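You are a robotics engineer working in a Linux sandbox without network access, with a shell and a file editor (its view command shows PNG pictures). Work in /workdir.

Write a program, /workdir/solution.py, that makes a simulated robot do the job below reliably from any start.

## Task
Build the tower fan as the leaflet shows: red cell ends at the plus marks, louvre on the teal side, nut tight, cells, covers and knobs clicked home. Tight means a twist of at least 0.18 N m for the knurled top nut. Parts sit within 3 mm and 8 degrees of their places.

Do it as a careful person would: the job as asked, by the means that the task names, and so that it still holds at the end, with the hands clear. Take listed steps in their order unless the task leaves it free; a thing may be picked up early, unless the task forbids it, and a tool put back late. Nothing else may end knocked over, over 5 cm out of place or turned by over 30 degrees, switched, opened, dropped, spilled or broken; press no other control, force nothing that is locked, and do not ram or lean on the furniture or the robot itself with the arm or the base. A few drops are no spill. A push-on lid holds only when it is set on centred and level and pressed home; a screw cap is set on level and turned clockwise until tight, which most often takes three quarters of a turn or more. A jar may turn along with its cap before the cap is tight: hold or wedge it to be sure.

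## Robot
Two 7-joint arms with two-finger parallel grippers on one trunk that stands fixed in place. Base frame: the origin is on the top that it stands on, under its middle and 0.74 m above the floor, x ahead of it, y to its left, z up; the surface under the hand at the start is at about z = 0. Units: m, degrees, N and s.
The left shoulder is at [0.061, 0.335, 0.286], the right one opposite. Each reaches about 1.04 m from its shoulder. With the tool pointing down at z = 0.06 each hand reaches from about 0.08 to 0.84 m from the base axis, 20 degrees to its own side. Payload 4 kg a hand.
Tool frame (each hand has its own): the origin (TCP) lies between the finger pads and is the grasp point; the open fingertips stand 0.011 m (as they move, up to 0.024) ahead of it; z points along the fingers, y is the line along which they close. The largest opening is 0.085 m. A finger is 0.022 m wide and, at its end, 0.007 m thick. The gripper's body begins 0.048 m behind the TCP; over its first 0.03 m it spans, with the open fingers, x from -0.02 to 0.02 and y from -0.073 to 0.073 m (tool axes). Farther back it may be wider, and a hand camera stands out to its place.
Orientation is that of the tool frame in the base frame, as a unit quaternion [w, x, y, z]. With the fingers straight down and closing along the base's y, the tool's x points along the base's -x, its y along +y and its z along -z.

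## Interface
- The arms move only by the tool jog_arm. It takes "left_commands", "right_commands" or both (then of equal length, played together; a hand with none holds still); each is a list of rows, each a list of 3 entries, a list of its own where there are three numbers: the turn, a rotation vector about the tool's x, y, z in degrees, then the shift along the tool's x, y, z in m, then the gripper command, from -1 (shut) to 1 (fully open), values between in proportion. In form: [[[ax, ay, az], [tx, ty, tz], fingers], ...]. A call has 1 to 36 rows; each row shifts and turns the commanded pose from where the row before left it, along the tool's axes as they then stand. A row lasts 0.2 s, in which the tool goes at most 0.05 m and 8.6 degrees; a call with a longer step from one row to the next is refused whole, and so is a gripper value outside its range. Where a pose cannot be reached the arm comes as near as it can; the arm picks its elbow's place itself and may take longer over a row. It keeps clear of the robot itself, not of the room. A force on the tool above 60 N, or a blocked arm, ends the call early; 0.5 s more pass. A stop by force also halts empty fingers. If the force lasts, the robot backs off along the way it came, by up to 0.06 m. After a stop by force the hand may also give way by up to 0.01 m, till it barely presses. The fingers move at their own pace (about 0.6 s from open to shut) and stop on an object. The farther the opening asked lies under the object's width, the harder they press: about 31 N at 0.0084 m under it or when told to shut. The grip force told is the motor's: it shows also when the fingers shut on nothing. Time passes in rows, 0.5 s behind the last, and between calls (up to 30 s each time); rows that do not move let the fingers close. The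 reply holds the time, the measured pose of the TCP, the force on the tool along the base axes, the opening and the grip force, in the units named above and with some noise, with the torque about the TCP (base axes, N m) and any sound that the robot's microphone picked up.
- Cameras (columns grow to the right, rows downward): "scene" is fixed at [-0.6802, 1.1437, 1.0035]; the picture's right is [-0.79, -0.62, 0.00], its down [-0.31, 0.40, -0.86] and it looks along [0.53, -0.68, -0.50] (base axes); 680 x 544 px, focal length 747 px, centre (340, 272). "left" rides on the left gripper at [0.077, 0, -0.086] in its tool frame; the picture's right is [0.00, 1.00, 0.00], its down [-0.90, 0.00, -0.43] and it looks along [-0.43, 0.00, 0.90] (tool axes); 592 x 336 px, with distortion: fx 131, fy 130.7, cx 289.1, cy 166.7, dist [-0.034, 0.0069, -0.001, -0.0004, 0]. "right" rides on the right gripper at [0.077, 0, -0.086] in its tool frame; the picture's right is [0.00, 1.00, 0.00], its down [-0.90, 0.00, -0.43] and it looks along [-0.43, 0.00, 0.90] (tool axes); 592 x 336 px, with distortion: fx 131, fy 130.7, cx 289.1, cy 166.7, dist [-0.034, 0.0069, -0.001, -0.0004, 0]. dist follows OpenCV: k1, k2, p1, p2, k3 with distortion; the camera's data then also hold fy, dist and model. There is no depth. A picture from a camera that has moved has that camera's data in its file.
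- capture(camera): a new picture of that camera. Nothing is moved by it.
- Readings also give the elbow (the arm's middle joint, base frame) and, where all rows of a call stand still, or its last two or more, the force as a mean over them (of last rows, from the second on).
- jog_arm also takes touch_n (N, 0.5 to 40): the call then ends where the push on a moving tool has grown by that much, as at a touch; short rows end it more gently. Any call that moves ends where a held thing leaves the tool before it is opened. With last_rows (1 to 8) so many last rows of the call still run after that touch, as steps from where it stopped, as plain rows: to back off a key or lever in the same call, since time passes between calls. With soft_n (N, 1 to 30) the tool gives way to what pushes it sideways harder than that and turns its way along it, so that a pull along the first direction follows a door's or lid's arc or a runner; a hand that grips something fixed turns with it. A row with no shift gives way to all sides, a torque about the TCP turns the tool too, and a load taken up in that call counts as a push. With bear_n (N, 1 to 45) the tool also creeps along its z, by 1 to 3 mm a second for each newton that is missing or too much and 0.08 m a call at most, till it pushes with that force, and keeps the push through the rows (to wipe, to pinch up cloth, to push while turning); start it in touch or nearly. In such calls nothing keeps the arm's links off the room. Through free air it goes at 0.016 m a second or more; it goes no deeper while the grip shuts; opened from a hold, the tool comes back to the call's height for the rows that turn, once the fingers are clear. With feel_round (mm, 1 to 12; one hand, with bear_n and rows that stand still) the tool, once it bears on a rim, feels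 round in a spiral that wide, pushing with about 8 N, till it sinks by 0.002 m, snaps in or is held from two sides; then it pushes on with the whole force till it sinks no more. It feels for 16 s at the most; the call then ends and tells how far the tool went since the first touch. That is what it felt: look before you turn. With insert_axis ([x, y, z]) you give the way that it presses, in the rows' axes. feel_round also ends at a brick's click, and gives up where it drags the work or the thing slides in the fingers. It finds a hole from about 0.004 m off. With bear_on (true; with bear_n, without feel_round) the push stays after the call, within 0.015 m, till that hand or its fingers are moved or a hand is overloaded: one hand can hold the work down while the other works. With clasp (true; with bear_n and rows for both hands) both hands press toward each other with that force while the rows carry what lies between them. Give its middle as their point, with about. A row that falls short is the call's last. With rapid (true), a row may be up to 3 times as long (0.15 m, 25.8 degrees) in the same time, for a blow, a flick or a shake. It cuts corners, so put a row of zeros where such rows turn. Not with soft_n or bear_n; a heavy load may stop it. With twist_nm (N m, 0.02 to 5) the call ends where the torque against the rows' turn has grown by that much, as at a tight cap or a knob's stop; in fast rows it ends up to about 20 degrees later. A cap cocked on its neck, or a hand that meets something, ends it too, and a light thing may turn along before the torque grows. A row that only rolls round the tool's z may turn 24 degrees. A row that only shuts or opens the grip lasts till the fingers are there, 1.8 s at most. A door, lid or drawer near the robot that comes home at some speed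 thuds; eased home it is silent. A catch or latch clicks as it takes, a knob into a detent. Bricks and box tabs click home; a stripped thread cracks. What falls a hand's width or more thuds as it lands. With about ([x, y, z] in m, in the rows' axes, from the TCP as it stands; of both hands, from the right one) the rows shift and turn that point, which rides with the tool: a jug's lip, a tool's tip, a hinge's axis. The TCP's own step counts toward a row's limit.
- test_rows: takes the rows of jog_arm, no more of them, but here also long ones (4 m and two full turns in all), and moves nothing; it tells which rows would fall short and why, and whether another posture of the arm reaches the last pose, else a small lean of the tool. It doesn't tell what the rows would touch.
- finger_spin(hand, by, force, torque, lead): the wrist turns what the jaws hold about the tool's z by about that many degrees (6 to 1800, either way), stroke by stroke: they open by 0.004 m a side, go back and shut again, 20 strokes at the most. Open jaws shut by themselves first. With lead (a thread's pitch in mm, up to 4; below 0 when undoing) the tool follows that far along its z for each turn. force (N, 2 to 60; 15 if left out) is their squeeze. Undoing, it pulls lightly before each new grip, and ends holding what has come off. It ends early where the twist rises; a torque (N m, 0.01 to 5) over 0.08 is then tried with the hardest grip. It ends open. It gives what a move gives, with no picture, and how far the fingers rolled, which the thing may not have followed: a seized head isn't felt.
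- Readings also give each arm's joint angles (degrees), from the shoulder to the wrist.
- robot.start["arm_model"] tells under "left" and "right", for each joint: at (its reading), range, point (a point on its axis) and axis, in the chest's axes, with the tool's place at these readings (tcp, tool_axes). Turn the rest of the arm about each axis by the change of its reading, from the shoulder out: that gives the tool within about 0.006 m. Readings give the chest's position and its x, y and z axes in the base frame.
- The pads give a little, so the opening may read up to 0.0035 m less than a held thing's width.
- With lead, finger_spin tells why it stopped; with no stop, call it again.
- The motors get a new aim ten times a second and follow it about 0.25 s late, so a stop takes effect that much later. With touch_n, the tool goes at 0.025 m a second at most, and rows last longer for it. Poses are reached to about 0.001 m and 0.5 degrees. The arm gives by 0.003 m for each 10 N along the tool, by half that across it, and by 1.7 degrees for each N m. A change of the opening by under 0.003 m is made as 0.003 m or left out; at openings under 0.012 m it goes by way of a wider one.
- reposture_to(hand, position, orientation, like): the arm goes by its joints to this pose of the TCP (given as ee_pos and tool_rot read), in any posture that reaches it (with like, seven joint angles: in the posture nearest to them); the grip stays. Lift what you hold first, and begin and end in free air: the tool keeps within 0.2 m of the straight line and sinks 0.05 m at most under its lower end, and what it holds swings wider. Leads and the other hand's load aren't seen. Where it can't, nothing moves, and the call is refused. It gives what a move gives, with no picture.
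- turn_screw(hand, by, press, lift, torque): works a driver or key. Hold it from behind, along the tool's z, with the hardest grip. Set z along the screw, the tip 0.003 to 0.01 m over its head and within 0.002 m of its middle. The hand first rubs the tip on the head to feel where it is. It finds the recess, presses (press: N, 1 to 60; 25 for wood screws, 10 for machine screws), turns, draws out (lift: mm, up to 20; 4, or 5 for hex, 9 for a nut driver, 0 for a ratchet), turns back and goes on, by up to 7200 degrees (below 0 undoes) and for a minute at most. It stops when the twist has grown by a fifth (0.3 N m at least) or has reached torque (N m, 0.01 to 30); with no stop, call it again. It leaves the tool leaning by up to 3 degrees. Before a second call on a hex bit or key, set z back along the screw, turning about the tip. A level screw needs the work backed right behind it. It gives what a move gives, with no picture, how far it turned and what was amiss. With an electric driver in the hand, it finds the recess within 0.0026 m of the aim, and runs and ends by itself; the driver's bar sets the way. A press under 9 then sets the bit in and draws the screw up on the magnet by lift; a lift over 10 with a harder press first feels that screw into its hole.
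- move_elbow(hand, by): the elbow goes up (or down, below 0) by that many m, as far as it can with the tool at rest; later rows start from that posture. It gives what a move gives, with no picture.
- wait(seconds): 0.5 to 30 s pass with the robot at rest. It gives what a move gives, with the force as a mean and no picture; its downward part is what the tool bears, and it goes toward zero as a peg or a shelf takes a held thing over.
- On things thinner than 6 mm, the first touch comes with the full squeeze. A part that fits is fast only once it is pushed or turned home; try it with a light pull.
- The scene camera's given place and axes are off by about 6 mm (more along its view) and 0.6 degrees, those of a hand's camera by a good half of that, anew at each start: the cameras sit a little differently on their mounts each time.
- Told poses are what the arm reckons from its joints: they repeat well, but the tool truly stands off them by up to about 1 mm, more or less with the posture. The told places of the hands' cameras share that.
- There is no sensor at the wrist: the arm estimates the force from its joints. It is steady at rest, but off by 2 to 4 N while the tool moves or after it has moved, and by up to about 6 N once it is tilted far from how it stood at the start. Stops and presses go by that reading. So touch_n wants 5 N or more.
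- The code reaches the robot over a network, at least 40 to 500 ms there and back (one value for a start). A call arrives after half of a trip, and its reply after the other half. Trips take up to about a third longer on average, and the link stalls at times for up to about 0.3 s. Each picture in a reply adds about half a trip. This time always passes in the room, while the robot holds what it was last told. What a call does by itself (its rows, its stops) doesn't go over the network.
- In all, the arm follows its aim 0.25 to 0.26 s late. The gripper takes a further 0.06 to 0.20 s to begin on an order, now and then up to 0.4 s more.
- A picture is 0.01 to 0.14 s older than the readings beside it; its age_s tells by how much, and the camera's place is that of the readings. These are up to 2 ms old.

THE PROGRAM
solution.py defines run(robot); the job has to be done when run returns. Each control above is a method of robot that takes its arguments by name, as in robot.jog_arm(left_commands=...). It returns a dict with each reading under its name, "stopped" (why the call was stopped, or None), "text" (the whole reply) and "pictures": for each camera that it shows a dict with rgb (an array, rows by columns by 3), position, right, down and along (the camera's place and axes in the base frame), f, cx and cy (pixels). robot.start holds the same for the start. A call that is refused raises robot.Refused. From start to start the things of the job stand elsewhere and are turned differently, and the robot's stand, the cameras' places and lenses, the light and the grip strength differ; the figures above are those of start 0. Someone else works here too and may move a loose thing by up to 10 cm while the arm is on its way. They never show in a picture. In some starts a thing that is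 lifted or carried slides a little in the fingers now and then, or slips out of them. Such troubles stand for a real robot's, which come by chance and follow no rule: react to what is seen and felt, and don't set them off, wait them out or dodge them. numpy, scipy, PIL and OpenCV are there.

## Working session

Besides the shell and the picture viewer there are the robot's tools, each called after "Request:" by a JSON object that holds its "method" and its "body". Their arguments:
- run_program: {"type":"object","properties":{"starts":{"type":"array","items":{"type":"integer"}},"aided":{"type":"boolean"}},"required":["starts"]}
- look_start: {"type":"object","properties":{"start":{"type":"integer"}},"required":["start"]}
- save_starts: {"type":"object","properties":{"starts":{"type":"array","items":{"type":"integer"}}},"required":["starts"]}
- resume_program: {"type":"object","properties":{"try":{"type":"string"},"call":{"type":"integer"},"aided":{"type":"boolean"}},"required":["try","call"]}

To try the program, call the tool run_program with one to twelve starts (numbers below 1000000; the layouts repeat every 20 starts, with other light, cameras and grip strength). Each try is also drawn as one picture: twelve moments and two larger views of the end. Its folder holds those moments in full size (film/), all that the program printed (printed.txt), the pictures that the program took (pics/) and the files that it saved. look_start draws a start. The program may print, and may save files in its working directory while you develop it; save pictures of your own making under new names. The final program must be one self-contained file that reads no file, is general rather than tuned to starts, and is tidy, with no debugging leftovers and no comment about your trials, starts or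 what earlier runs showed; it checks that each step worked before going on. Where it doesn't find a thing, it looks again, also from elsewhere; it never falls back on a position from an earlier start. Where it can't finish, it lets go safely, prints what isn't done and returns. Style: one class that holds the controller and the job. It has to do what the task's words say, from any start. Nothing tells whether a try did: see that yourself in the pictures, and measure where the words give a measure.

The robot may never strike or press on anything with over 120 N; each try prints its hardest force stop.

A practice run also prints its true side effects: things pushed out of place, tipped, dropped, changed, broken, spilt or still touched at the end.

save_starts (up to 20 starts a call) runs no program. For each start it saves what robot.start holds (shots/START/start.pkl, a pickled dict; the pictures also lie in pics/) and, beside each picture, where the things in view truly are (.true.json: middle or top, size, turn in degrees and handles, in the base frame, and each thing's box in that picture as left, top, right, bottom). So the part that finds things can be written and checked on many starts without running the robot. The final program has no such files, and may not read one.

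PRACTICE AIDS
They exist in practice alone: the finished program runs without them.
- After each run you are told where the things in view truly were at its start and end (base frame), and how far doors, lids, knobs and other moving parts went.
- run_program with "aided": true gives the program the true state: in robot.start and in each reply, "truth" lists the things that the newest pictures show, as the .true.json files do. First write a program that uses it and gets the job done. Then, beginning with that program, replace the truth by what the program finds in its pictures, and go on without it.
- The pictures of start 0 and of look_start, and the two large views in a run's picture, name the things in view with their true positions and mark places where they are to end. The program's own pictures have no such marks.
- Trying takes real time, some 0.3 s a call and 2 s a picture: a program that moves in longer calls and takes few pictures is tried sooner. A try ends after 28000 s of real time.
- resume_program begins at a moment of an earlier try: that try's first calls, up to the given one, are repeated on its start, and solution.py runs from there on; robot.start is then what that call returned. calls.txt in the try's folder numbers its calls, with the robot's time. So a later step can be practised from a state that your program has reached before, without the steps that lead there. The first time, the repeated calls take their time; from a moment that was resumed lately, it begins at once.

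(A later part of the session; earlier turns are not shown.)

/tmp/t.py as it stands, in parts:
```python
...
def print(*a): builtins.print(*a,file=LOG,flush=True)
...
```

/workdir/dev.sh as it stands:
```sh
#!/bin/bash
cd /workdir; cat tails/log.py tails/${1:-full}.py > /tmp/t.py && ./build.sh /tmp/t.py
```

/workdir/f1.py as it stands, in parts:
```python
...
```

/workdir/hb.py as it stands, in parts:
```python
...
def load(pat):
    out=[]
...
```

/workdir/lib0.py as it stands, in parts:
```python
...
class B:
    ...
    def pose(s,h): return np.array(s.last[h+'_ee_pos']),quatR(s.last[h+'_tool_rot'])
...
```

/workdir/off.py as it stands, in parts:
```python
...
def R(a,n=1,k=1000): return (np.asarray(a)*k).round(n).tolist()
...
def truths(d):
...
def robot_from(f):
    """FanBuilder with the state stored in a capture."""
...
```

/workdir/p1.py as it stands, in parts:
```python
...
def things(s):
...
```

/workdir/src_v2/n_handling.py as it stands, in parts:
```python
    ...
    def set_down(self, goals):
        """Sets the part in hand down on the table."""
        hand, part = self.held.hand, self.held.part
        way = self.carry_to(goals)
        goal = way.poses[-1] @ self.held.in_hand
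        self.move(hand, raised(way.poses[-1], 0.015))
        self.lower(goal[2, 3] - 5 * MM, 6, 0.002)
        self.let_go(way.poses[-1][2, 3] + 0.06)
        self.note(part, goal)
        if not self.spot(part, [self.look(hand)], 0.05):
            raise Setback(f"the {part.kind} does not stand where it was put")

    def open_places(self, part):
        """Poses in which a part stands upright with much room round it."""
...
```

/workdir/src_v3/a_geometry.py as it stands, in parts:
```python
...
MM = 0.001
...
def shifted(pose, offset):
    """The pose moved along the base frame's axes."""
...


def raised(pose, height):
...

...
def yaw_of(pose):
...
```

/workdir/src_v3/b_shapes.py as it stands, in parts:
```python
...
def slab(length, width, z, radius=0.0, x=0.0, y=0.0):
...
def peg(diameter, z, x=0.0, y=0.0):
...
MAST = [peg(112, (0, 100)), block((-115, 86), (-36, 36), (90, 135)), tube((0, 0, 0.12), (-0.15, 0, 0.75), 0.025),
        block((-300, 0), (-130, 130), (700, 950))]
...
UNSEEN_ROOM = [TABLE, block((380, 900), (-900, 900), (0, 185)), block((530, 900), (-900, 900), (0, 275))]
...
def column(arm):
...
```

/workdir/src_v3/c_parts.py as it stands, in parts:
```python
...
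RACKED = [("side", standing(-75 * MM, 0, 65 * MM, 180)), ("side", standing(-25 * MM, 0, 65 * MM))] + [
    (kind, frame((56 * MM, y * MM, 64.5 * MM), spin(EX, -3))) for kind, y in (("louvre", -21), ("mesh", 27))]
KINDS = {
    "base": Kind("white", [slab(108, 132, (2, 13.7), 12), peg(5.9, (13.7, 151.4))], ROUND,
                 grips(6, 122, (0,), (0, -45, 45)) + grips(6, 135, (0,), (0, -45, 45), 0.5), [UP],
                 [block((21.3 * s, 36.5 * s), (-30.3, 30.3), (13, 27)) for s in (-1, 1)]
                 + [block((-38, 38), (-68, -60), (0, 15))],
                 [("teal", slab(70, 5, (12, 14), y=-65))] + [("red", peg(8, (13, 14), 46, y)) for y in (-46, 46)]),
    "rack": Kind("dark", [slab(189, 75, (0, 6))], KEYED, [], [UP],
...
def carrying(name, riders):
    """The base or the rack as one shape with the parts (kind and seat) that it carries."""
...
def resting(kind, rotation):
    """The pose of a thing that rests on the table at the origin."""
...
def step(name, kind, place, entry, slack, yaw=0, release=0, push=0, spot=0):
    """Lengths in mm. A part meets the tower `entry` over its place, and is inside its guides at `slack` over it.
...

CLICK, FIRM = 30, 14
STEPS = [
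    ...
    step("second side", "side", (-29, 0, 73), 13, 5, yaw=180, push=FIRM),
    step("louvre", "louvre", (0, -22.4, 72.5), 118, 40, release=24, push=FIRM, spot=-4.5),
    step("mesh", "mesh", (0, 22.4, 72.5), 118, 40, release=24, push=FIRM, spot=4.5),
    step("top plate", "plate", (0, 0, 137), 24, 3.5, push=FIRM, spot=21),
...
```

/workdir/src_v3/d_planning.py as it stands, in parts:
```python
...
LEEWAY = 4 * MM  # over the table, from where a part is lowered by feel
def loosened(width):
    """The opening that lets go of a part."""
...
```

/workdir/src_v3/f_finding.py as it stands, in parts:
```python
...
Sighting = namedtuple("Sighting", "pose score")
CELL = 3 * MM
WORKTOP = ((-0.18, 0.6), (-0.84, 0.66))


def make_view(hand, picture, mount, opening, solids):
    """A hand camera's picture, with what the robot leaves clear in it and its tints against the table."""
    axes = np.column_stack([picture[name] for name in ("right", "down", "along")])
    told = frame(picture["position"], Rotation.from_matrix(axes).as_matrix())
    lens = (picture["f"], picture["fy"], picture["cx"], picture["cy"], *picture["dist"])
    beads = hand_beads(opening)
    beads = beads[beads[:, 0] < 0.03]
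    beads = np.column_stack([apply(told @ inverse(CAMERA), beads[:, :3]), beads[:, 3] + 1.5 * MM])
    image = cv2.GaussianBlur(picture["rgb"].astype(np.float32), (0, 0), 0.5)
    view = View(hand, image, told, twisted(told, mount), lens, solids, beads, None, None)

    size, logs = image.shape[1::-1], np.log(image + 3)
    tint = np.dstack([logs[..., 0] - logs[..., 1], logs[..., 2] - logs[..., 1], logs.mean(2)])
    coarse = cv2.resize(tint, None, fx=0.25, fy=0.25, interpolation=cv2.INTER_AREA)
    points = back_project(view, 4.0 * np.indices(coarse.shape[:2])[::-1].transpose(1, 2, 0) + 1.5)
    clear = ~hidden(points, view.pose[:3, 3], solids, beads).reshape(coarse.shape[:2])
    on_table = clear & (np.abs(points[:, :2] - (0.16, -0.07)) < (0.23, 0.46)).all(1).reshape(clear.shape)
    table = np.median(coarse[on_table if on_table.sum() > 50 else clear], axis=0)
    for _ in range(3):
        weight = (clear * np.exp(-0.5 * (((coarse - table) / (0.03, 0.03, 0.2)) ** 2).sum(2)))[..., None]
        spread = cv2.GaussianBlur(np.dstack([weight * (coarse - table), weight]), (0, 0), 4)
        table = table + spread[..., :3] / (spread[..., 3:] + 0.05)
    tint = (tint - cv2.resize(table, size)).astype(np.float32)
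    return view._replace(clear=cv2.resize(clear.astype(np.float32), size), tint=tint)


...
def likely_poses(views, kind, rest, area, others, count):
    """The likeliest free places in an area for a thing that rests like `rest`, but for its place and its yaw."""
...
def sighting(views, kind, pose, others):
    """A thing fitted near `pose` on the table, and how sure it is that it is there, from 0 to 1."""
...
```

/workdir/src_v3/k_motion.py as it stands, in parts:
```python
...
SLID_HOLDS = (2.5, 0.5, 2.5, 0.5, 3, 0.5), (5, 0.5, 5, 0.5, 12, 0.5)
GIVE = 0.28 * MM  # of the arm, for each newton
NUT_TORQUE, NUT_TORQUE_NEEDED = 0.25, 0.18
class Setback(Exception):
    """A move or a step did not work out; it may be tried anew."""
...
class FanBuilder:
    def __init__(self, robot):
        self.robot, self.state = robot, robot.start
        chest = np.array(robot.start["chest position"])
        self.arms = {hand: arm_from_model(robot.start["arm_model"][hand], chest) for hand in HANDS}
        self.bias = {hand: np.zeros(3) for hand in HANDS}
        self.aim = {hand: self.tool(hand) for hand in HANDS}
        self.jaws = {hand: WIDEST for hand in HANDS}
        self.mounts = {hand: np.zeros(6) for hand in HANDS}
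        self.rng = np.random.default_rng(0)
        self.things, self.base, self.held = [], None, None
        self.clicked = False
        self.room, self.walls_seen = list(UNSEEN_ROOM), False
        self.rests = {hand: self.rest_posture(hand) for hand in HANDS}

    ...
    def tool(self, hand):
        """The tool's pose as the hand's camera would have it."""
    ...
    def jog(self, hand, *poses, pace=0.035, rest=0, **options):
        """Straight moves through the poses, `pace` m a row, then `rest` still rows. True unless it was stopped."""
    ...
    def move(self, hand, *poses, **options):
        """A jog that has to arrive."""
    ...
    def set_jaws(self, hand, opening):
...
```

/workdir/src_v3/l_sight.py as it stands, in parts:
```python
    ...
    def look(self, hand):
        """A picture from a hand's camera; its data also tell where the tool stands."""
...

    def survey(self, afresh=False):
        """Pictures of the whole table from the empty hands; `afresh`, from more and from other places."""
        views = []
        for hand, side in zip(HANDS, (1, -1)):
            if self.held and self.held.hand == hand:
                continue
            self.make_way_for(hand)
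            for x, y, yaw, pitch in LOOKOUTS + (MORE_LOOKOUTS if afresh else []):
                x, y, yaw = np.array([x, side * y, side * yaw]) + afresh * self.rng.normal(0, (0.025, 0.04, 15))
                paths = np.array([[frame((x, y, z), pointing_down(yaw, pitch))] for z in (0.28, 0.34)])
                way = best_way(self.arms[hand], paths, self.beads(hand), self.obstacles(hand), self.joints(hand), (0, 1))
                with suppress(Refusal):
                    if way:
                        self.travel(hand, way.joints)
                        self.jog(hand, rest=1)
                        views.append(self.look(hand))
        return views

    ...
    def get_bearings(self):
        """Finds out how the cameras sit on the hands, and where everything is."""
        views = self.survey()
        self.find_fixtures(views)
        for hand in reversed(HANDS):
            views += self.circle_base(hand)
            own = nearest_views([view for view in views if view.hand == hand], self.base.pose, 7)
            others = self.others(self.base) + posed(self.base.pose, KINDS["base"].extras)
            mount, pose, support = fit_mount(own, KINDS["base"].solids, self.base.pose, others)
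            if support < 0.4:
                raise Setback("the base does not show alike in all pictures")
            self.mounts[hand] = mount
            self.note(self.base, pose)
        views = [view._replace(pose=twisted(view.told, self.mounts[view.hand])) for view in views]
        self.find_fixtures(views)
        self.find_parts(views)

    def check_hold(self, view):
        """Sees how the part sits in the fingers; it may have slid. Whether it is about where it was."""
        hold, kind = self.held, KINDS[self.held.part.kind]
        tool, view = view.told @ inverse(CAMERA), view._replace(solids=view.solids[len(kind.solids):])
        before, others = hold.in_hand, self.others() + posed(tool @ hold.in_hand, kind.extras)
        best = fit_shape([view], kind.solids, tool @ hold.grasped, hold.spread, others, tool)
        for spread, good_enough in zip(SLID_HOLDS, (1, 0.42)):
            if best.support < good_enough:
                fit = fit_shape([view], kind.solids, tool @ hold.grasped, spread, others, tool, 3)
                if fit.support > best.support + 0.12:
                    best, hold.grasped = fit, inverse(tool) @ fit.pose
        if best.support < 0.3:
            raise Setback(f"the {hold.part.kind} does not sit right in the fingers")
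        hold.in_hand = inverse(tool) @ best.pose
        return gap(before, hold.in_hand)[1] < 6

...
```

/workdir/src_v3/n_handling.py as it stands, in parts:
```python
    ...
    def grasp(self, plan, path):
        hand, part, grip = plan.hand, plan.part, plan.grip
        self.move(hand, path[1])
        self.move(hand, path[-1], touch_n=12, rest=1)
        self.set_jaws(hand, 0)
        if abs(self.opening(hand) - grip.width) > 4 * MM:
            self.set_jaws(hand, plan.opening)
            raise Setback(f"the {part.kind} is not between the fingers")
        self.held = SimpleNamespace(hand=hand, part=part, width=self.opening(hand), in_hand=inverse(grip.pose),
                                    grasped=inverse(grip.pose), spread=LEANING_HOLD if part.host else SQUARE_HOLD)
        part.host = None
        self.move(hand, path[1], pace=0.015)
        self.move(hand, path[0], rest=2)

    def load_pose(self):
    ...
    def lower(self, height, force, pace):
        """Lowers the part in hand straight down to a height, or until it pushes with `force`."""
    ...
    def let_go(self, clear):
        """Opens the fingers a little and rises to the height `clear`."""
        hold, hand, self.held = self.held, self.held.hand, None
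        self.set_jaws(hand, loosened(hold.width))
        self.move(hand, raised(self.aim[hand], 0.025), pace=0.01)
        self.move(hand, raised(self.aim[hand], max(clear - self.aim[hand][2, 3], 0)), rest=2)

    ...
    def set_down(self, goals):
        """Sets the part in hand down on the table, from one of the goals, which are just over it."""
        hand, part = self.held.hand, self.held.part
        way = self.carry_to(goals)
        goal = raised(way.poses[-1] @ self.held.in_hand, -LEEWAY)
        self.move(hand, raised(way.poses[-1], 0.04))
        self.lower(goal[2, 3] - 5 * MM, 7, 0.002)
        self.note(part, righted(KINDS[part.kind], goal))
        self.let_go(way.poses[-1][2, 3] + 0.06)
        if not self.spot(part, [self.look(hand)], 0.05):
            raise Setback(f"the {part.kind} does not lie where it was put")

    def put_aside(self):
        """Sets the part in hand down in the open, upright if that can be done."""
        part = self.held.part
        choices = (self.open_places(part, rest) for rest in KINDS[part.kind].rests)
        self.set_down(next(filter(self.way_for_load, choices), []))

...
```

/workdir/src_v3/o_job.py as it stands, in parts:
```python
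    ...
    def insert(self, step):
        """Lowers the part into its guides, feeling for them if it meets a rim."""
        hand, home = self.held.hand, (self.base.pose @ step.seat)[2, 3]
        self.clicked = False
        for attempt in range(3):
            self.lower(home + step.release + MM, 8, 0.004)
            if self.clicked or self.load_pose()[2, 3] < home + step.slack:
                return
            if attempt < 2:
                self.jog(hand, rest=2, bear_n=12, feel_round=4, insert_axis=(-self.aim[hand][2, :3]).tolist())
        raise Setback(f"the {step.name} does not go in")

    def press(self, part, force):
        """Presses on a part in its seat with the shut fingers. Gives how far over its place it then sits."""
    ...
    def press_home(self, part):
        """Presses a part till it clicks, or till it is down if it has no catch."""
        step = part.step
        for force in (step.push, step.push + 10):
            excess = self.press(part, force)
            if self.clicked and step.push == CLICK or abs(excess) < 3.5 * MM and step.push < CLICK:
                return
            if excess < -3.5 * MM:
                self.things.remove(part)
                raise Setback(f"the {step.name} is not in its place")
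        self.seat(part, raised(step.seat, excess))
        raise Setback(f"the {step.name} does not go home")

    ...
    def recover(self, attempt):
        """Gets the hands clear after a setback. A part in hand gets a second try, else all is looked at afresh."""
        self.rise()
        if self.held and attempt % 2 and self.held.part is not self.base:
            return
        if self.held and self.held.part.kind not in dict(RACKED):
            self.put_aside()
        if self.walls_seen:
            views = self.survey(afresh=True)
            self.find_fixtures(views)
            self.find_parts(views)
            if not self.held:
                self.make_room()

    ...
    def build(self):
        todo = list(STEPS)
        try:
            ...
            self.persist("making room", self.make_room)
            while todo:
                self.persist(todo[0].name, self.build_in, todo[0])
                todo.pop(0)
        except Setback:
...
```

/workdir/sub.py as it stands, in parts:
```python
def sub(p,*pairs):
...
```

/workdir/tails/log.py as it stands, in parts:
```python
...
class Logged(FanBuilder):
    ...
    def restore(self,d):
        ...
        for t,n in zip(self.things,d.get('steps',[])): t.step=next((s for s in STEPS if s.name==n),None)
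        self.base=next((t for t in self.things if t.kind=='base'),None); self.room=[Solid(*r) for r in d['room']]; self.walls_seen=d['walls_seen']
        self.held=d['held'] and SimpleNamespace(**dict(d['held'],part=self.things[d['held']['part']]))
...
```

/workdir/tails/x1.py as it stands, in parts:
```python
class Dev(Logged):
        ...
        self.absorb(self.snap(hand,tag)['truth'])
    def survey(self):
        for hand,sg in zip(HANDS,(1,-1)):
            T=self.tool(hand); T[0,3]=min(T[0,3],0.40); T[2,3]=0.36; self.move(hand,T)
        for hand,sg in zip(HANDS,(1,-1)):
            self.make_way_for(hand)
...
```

```bash
cd /workdir && export OMP_NUM_THREADS=1 OPENBLAS_NUM_THREADS=1 && cat > /tmp/e.py <<'EOF'
from sub import sub
sub('src/f_finding.py',
("""    table = np.median(coarse[on_table if on_table.sum() > 50 else clear], axis=0)
""","""    table = np.median(coarse[on_table if on_table.sum() > 50 else clear], axis=0)
    gain = np.float32(np.clip(TABLE_GREY / np.exp(table[2]), 1, 2))
"""),
("return view._replace(clear=","return view._replace(image=image * gain, clear="),
("CELL = 3 * MM\n","CELL = 3 * MM\nTABLE_GREY = 105\n"))
sub('src/c_parts.py',
("""[("teal", slab(70, 5, (12, 14), y=-65))] + [("red", peg(8, (13, 14), 46, y)) for y in (-46, 46)]),""","""[("teal", slab(70, 5, (12, 14), y=-65))]),"""),
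("CLICK, FIRM = 30, 14","CLICK, FIRM, HARDEST = 34, 14, 40"),
("spot=-4.5","spot=-1"),("spot=4.5","spot=1"))
sub('src/k_motion.py',
("GIVE = 0.28 * MM  # of the arm, for each newton","GIVE = 0.55 * MM  # how far a press is aimed past its spot, for each newton\nPECKS = (0, 2, -2, 3.5, -3.5)  # mm along the base at which a part is tried in its guides"),
("        self.clicked = False\n        self.room","        self.clicked, self.pecks = False, None\n        self.room"))
sub('src/l_sight.py',("if best.support < 0.3:","if best.support < 0.27:"))
sub('src/n_handling.py',
("""        self.set_jaws(hand, loosened(hold.width))
""","""        self.set_jaws(hand, loosened(hold.width))
        self.aim[hand] = self.tool(hand)
"""),
("""        goal = raised(way.poses[-1] @ self.held.in_hand, -LEEWAY)
""","""        goal = way.poses[-1] @ self.held.in_hand
        goal = shifted(resting(KINDS[part.kind], goal[:3, :3]), goal[:3, 3] * (1, 1, 0))
"""),
("""        choices = (self.open_places(part, rest) for rest in KINDS[part.kind].rests)
""","""        choices = ([raised(place, spare) for place in self.open_places(part, rest)]
                   for rest in KINDS[part.kind].rests + [self.load_pose()[:3, :3]] for spare in (0, 0.012))
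"""))
sub('src/o_job.py',
('''        """Lowers the part into its guides, feeling for them if it meets a rim."""
        hand, home = self.held.hand, (self.base.pose @ step.seat)[2, 3]
        self.clicked = False
        for attempt in range(3):
            self.lower(home + step.release + MM, 8, 0.004)
            if self.clicked or self.load_pose()[2, 3] < home + step.slack:
                return
            if attempt < 2:
                self.jog(hand, rest=2, bear_n=12, feel_round=4, insert_axis=(-self.aim[hand][2, :3]).tolist())
        raise Setback(f"the {step.name} does not go in")
''','''        """Lowers the part into its guides. If it meets a rim, it feels for them or is tried a little to one side."""
        hand, home = self.held.hand, (self.base.pose @ step.seat)[2, 3]
        start, self.clicked = self.aim[hand], False
        for offset in itertools.islice(self.pecks, len(PECKS)):
            self.move(hand, raised(self.aim[hand], start[2, 3] - self.aim[hand][2, 3]),
                      shifted(start, self.base.pose[:3, 0] * offset * MM))
            if step.kind == "cell":
                self.lower(home + step.release + MM, 5.5, 0.001)
                self.jog(hand, rest=1)
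                if not self.check_hold(self.look(hand)):
                    raise Setback("the cell has tipped on a contact")
            elif not self.sink(step):
                self.jog(hand, rest=2, bear_n=12, feel_round=4, insert_axis=(-self.aim[hand][2, :3]).tolist())
                self.sink(step)
            if self.is_inside(step):
                return
        raise Setback(f"the {step.name} does not go in")

    def sink(self, step):
        """Lowers the part in hand toward its seat till it meets something. Whether it is then inside its guides."""
        self.lower((self.base.pose @ step.seat)[2, 3] + step.release + MM, 8, 0.004)
        return self.is_inside(step)

    def is_inside(self, step):
        return self.clicked or self.load_pose()[2, 3] < (self.base.pose @ step.seat)[2, 3] + step.slack
'''),
("""                self.move(hand, path[1])
                self.jog(hand, raised(path[-1], -force * GIVE - 6 * MM), touch_n=force, pace=0.002)""",
"""                self.move(hand, path[1], raised(path[-1], 0.03))
                self.jog(hand, raised(path[-1], -force * GIVE - 5 * MM), touch_n=force, pace=0.002)"""),
("""        for force in (step.push, step.push + 10):
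            excess = self.press(part, force)
            if self.clicked and step.push == CLICK or abs(excess) < 3.5 * MM and step.push < CLICK:
                return
            if excess < -3.5 * MM:
                self.things.remove(part)
                raise Setback(f"the {step.name} is not in its place")
""","""        for force in (step.push, min(step.push + 10, HARDEST)):
            excess = self.press(part, force)
            if excess < -3.5 * MM:
                self.things.remove(part)
                raise Setback(f"the {step.name} is not in its place")
            if self.clicked if step.push == CLICK else excess < 2.5 * MM:
                return
"""),
("""            while todo:
""","""            while todo:
                self.pecks = itertools.cycle(PECKS)
"""))
EOF
python /tmp/e.py && cat > f2.py <<'EOF'
exec(open('/workdir/off.py').read())
for run in sorted(glob.glob('runs/015*')+glob.glob('runs/014*')+glob.glob('runs/011*')):
    fs=sorted(glob.glob(run+'/cap*survey.pkl'))[:8]
    try: L=[robot_from(f) for f in fs]
    except Exception as e: print(run,'skip',e); continue
    s=L[0][0]; V=[v for _,v,_ in L]; s.walls_seen=False
    out=run[5:]
    for kind,c in (('base',[]),('rack',RACKED)):
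        b=[t for _,_,d in L for t in truths(d) if t.kind==kind][0].pose; K=carrying(kind,c)
        fixed=MAST+[column(a) for a in s.arms.values()]
        F=sorted([sighting(V,K,p,[]) for p in likely_poses(V,K,np.eye(4),WORKTOP,fixed,5)],key=lambda f:-f.score)
        out+=f" {kind} {[round(f.score,2) for f in F[:3]]} err {R(F[0].pose[:2,3]-b[:2,3],0)} {round((yaw_of(F[0].pose)-yaw_of(b)+180)%360-180)}"
    print(out,flush=True)
EOF
python f2.py
```

```text
Traceback (most recent call last):
  File "/workdir/f2.py", line 9, in <module>
    b=[t for _,_,d in L for t in truths(d) if t.kind==kind][0].pose; K=carrying(kind,c)
      ~~~~~~~~~~~~~~~~~~~~~~~~~~~~~~~~~~~~~~~~~~~~~~~~~~~~~^^^
IndexError: list index out of range
```

```bash
cd /workdir && export OMP_NUM_THREADS=1 OPENBLAS_NUM_THREADS=1 && python - <<'EOF'
import pickle,glob
d=pickle.load(open(sorted(glob.glob('runs/015_start43/cap*survey.pkl'))[4],'rb'))
for t in d['truth']: print(t)
EOF
sed -i "s/b=\[t for _,_,d in L for t in truths(d) if t.kind==kind\]\[0\].pose;/b=([t.pose for _,_,d in L for t in truths(d) if t.kind==kind]+[np.eye(4)])[0];/" f2.py; python f2.py
```

```text
{'name': 'tower base', 'centre': [0.333, -0.246, 0.076], 'size': [0.108, 0.132, 0.152], 'yaw': 179.0, 'tilt': 0, 'foot_top_z': [0.0, 0.152]}
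{'name': 'ring motor', 'centre': [0.353, -0.04, 0.009], 'size': [0.04, 0.04, 0.018], 'yaw': -158.0, 'tilt': 0, 'foot_top_z': [0.0, 0.018]}
{'name': 'top plate', 'centre': [0.18, -0.319, 0.011], 'size': [0.075, 0.058, 0.022], 'yaw': 9.0, 'tilt': 0, 'foot_top_z': [0.0, 0.022]}
{'name': 'impeller drum', 'centre': [0.213, -0.221, 0.016], 'size': [0.039, 0.039, 0.032], 'yaw': 39.0, 'tilt': 0, 'foot_top_z': [0.0, 0.032]}
{'name': 'impeller drum', 'centre': [0.26, 0.084, 0.016], 'size': [0.039, 0.039, 0.032], 'yaw': 115.0, 'tilt': 0, 'foot_top_z': [0.0, 0.032]}
{'name': 'impeller drum', 'centre': [0.126, -0.078, 0.016], 'size': [0.039, 0.039, 0.032], 'yaw': -84.0, 'tilt': 0, 'foot_top_z': [0.0, 0.032]}
{'name': 'grooved side', 'centre': [0.31, -0.367, 0.065], 'size': [0.01, 0.054, 0.118], 'yaw': 108.0, 'tilt': 0, 'foot_top_z': [0.006, 0.124]}
{'name': 'grooved side', 'centre': [0.326, -0.415, 0.065], 'size': [0.01, 0.054, 0.118], 'yaw': -72.0, 'tilt': 0, 'foot_top_z': [0.006, 0.124]}
{'name': 'slatted louvre', 'centre': [0.331, -0.498, 0.065], 'size': [0.055, 0.003, 0.117], 'yaw': -72.0, 'tilt': 3, 'foot_top_z': [0.006, 0.123]}
{'name': 'intake mesh', 'centre': [0.377, -0.483, 0.065], 'size': [0.055, 0.003, 0.117], 'yaw': -72.0, 'tilt': 3, 'foot_top_z': [0.006, 0.123]}
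{'name': 'knurled top nut', 'centre': [0.15, -0.469, 0.01], 'size': [0.025, 0.025, 0.02], 'yaw': -52.0, 'tilt': 0, 'foot_top_z': [0.0, 0.02]}
{'name': 'tower cell', 'centre': [0.272, -0.066, 0.009], 'size': [0.065, 0.018, 0.018], 'yaw': 5.0, 'tilt': 0, 'foot_top_z': [0.0, 0.018]}
{'name': 'cell cover', 'centre': [0.105, 0.128, 0.011], 'size': [0.075, 0.029, 0.022], 'yaw': 114.0, 'tilt': 0, 'foot_top_z': [0.0, 0.022]}
{'name': 'fluted knob', 'centre': [0.209, -0.581, 0.007], 'size': [0.016, 0.016, 0.014], 'yaw': -178.0, 'tilt': 0, 'foot_top_z': [0.0, 0.014]}
{'name': 'tower cell', 'centre': [0.219, 0.032, 0.009], 'size': [0.065, 0.018, 0.018], 'yaw': 178.0, 'tilt': 0, 'foot_top_z': [0.0, 0.018]}
{'name': 'cell cover', 'centre': [0.351, 0.172, 0.011], 'size': [0.075, 0.029, 0.022], 'yaw': 97.0, 'tilt': 0, 'foot_top_z': [0.0, 0.022]}
011_start40 base [0.53, 0.14, 0.13] err [3.0, -0.0] 1 rack [0.43, 0.25, 0.21] err [352.0, -310.0] -107
011_start41 base [0.52, 0.16, 0.15] err [3.0, 2.0] 0 rack [0.44, 0.29, 0.13] err [318.0, -340.0] -103
011_start42 base [0.5, 0.14, 0.12] err [-4.0, 2.0] 0 rack [0.48, 0.2, 0.19] err [289.0, -513.0] -76
011_start43 base [0.5, 0.15, 0.09] err [3.0, 3.0] 0 rack [0.51, 0.19, 0.17] err [339.0, -435.0] -72
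011_start48 base [0.53, 0.16, 0.13] err [0.0, -0.0] 0 rack [0.52, 0.19, 0.19] err [335.0, -472.0] -96
011_start55 base [0.45, 0.18, 0.15] err [0.0, 5.0] 0 rack [0.43, 0.18, 0.14] err [349.0, -231.0] -61
011_start56 base [0.5, 0.18, 0.13] err [2.0, -6.0] -3 rack [0.52, 0.21, 0.18] err [352.0, -404.0] -113
011_start57 base [0.47, 0.15, 0.14] err [2.0, 1.0] 0 rack [0.48, 0.22, 0.12] err [270.0, -503.0] -95
014_start40 base [0.53, 0.14, 0.13] err [3.0, -0.0] 1 rack [0.44, 0.24, 0.21] err [352.0, -310.0] -107
014_start41 base [0.52, 0.17, 0.14] err [3.0, 2.0] 0 rack [0.47, 0.26, 0.13] err [318.0, -340.0] -103
014_start43 base [0.49, 0.15, 0.13] err [3.0, 3.0] 0 rack [0.51, 0.19, 0.14] err [339.0, -436.0] -71
014_start44 base [0.44, 0.16, 0.14] err [0.0, 1.0] 1 rack [0.41, 0.17, 0.17] err [388.0, -394.0] -60
014_start45 base [0.49, 0.16, 0.14] err [2.0, -1.0] -1 rack [0.47, 0.28, 0.22] err [340.0, -339.0] -95
014_start46 base [0.47, 0.17, 0.08] err [2.0, -0.0] -1 rack [0.37, 0.26, 0.21] err [374.0, -519.0] -71
014_start47 base [0.48, 0.17, 0.14] err [1.0, 0.0] 0 rack [0.48, 0.21, 0.17] err [370.0, -361.0] -87
014_start48 base [0.51, 0.16, 0.13] err [-0.0, -0.0] 0 rack [0.51, 0.2, 0.19] err [334.0, -472.0] -96
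014_start49 base [0.51, 0.19, 0.13] err [1.0, 3.0] -1 rack [0.48, 0.18, 0.11] err [366.0, -400.0] -117
014_start55 base [0.46, 0.18, 0.18] err [0.0, 5.0] -1 rack [0.44, 0.18, 0.15] err [349.0, -231.0] -61
014_start56 base [0.5, 0.18, 0.12] err [2.0, -6.0] -4 rack [0.51, 0.19, 0.17] err [352.0, -404.0] -113
014_start57 base [0.48, 0.15, 0.13] err [2.0, 1.0] 0 rack [0.48, 0.22, 0.17] err [270.0, -503.0] -95
015_start41 base [0.53, 0.15, 0.14] err [3.0, 2.0] 0 rack [0.43, 0.28, 0.12] err [318.0, -340.0] -103
015_start43 base [0.51, 0.14, 0.14] err [3.0, 3.0] 0 rack [0.52, 0.18, 0.16] err [339.0, -436.0] -72
015_start45 base [0.48, 0.17, 0.13] err [2.0, -1.0] -1 rack [0.47, 0.28, 0.22] err [340.0, -340.0] -95
015_start48 base [0.53, 0.16, 0.14] err [-0.0, -0.0] 0 rack [0.53, 0.19, 0.18] err [334.0, -472.0] -96
015_start50 base [0.36, 0.13, 0.12] err [4.0, 5.0] 0 rack [0.47, 0.18, 0.17] err [339.0, -374.0] -63
015_start51 base [0.44, 0.17, 0.16] err [4.0, -2.0] 0 rack [0.42, 0.17, 0.15] err [313.0, -459.0] -99
015_start52 base [0.51, 0.21, 0.16] err [-0.0, -2.0] 0 rack [0.48, 0.21, 0.14] err [314.0, -214.0] -89
015_start53 base [0.49, 0.13, 0.11] err [4.0, 1.0] -1 rack [0.43, 0.18, 0.15] err [331.0, -474.0] -90
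015_start54 base [0.26, 0.15, 0.15] err [-1.0, -3.0] 0 rack [0.36, 0.27, 0.19] err [188.0, -400.0] -106
015_start55 base [0.45, 0.17, 0.17] err [1.0, 6.0] -1 rack [0.44, 0.18, 0.15] err [349.0, -231.0] -61
015_start56 base [0.41, 0.18, 0.14] err [-2.0, -1.0] 0 rack [0.52, 0.2, 0.19] err [352.0, -404.0] -113
015_start57 base [0.46, 0.15, 0.14] err [2.0, 1.0] 0 rack [0.48, 0.21, 0.13] err [270.0, -503.0] -95
```

```bash
cd /workdir && export OMP_NUM_THREADS=1 OPENBLAS_NUM_THREADS=1 && python f1.py
```

```text
[([216.0, -210.0], 175), ([198.0, -567.0], -100), ([192.0, -381.0], -30), ([216.0, -393.0], -105), ([222.0, -375.0], -90)] [212.0, -212.0] 175.0
0.4131927215049969 0.15759369731382206
white 0.9 0.18 1.83
teal 0.42 0.11 2.1
table 0.86 0.0 1.42
right 0.36 [ 0.08 -0.1   0.69]
right 0.41 [ 0.08 -0.11  0.64]
right 0.45 [ 0.07 -0.1   0.57]
left 0.48 [ 0.06 -0.08  0.64]
left 0.5 [ 0.08 -0.11  0.58]
```

View /workdir/v/a.png

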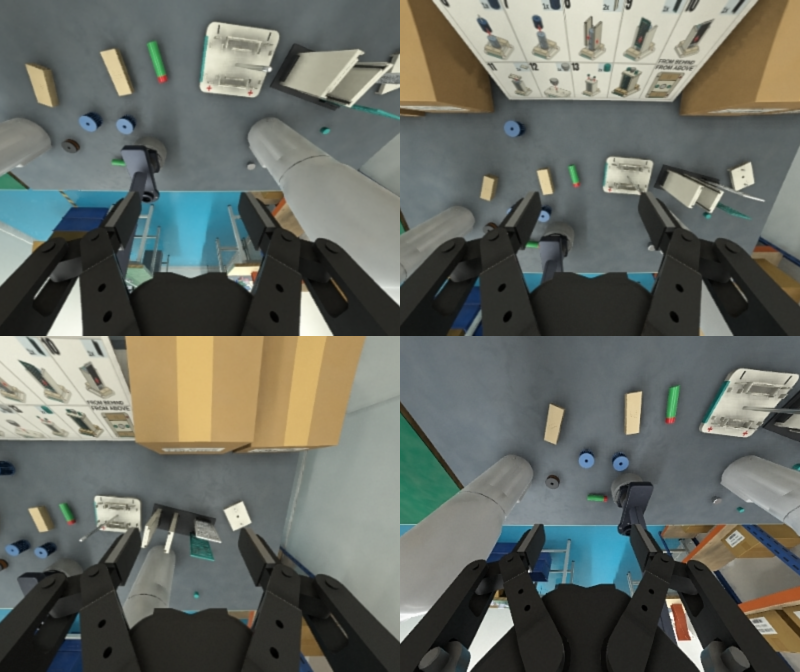

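```bash
cd /workdir && export OMP_NUM_THREADS=1 OPENBLAS_NUM_THREADS=1 && sed -i 's/slab(70, 5, (12, 14), y=-65)/slab(70, 12, (9, 11), y=-65)/' src/c_parts.py && sed -i "s/glob.glob('runs\/015\*')+glob.glob('runs\/014\*')+glob.glob('runs\/011\*')/glob.glob('runs\/015*')/" f2.py && python f2.py | cut -c1-90
```

```text
015_start41 base [0.49, 0.15, 0.15] err [3.0, 2.0] 0 rack [0.43, 0.28, 0.12] err [318.0, -
015_start43 base [0.55, 0.14, 0.14] err [3.0, 3.0] 0 rack [0.52, 0.18, 0.16] err [339.0, -
015_start45 base [0.46, 0.18, 0.13] err [2.0, -1.0] -1 rack [0.47, 0.28, 0.22] err [340.0,
015_start48 base [0.54, 0.16, 0.13] err [-0.0, -0.0] 0 rack [0.53, 0.19, 0.18] err [334.0,
015_start50 base [0.38, 0.13, 0.12] err [4.0, 5.0] 0 rack [0.47, 0.18, 0.17] err [339.0, -
015_start51 base [0.42, 0.18, 0.18] err [4.0, -2.0] 0 rack [0.42, 0.17, 0.15] err [313.0, 
015_start52 base [0.52, 0.18, 0.18] err [-0.0, -2.0] 0 rack [0.48, 0.21, 0.14] err [314.0,
015_start53 base [0.43, 0.14, 0.14] err [4.0, 0.0] 0 rack [0.43, 0.18, 0.15] err [331.0, -
015_start54 base [0.41, 0.18, 0.14] err [-1.0, 7.0] 0 rack [0.36, 0.27, 0.19] err [188.0, 
015_start55 base [0.4, 0.17, 0.16] err [1.0, 6.0] -1 rack [0.44, 0.18, 0.15] err [349.0, -
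015_start56 base [0.47, 0.18, 0.16] err [-2.0, -1.0] 0 rack [0.52, 0.2, 0.19] err [352.0, 
015_start57 base [0.5, 0.16, 0.13] err [2.0, 1.0] 0 rack [0.48, 0.21, 0.13] err [270.0, -5
```

```bash
cd /workdir && cat > /tmp/e.py <<'EOF'
from sub import sub
sub('src/l_sight.py',
('''    def survey(self, afresh=False):
        """Pictures of the whole table from the empty hands; `afresh`, from more and from other places."""
        views = []
''','''    def survey(self):
        """Pictures of the whole table from the empty hands; after the first time, from more and from other places."""
        views, afresh, self.surveyed = [], self.surveyed, True
'''))
sub('src/k_motion.py',("self.room, self.walls_seen = list(UNSEEN_ROOM), False","self.room, self.walls_seen, self.surveyed = list(UNSEEN_ROOM), False, False"))
sub('src/o_job.py',("self.survey(afresh=True)","self.survey()"))
sub('tails/log.py',("self.walls_seen=d['walls_seen']","self.walls_seen=self.surveyed=d['walls_seen']; self.pecks=itertools.cycle(PECKS)"))
EOF
python /tmp/e.py && ./dev.sh
```

```text
(no output)
```

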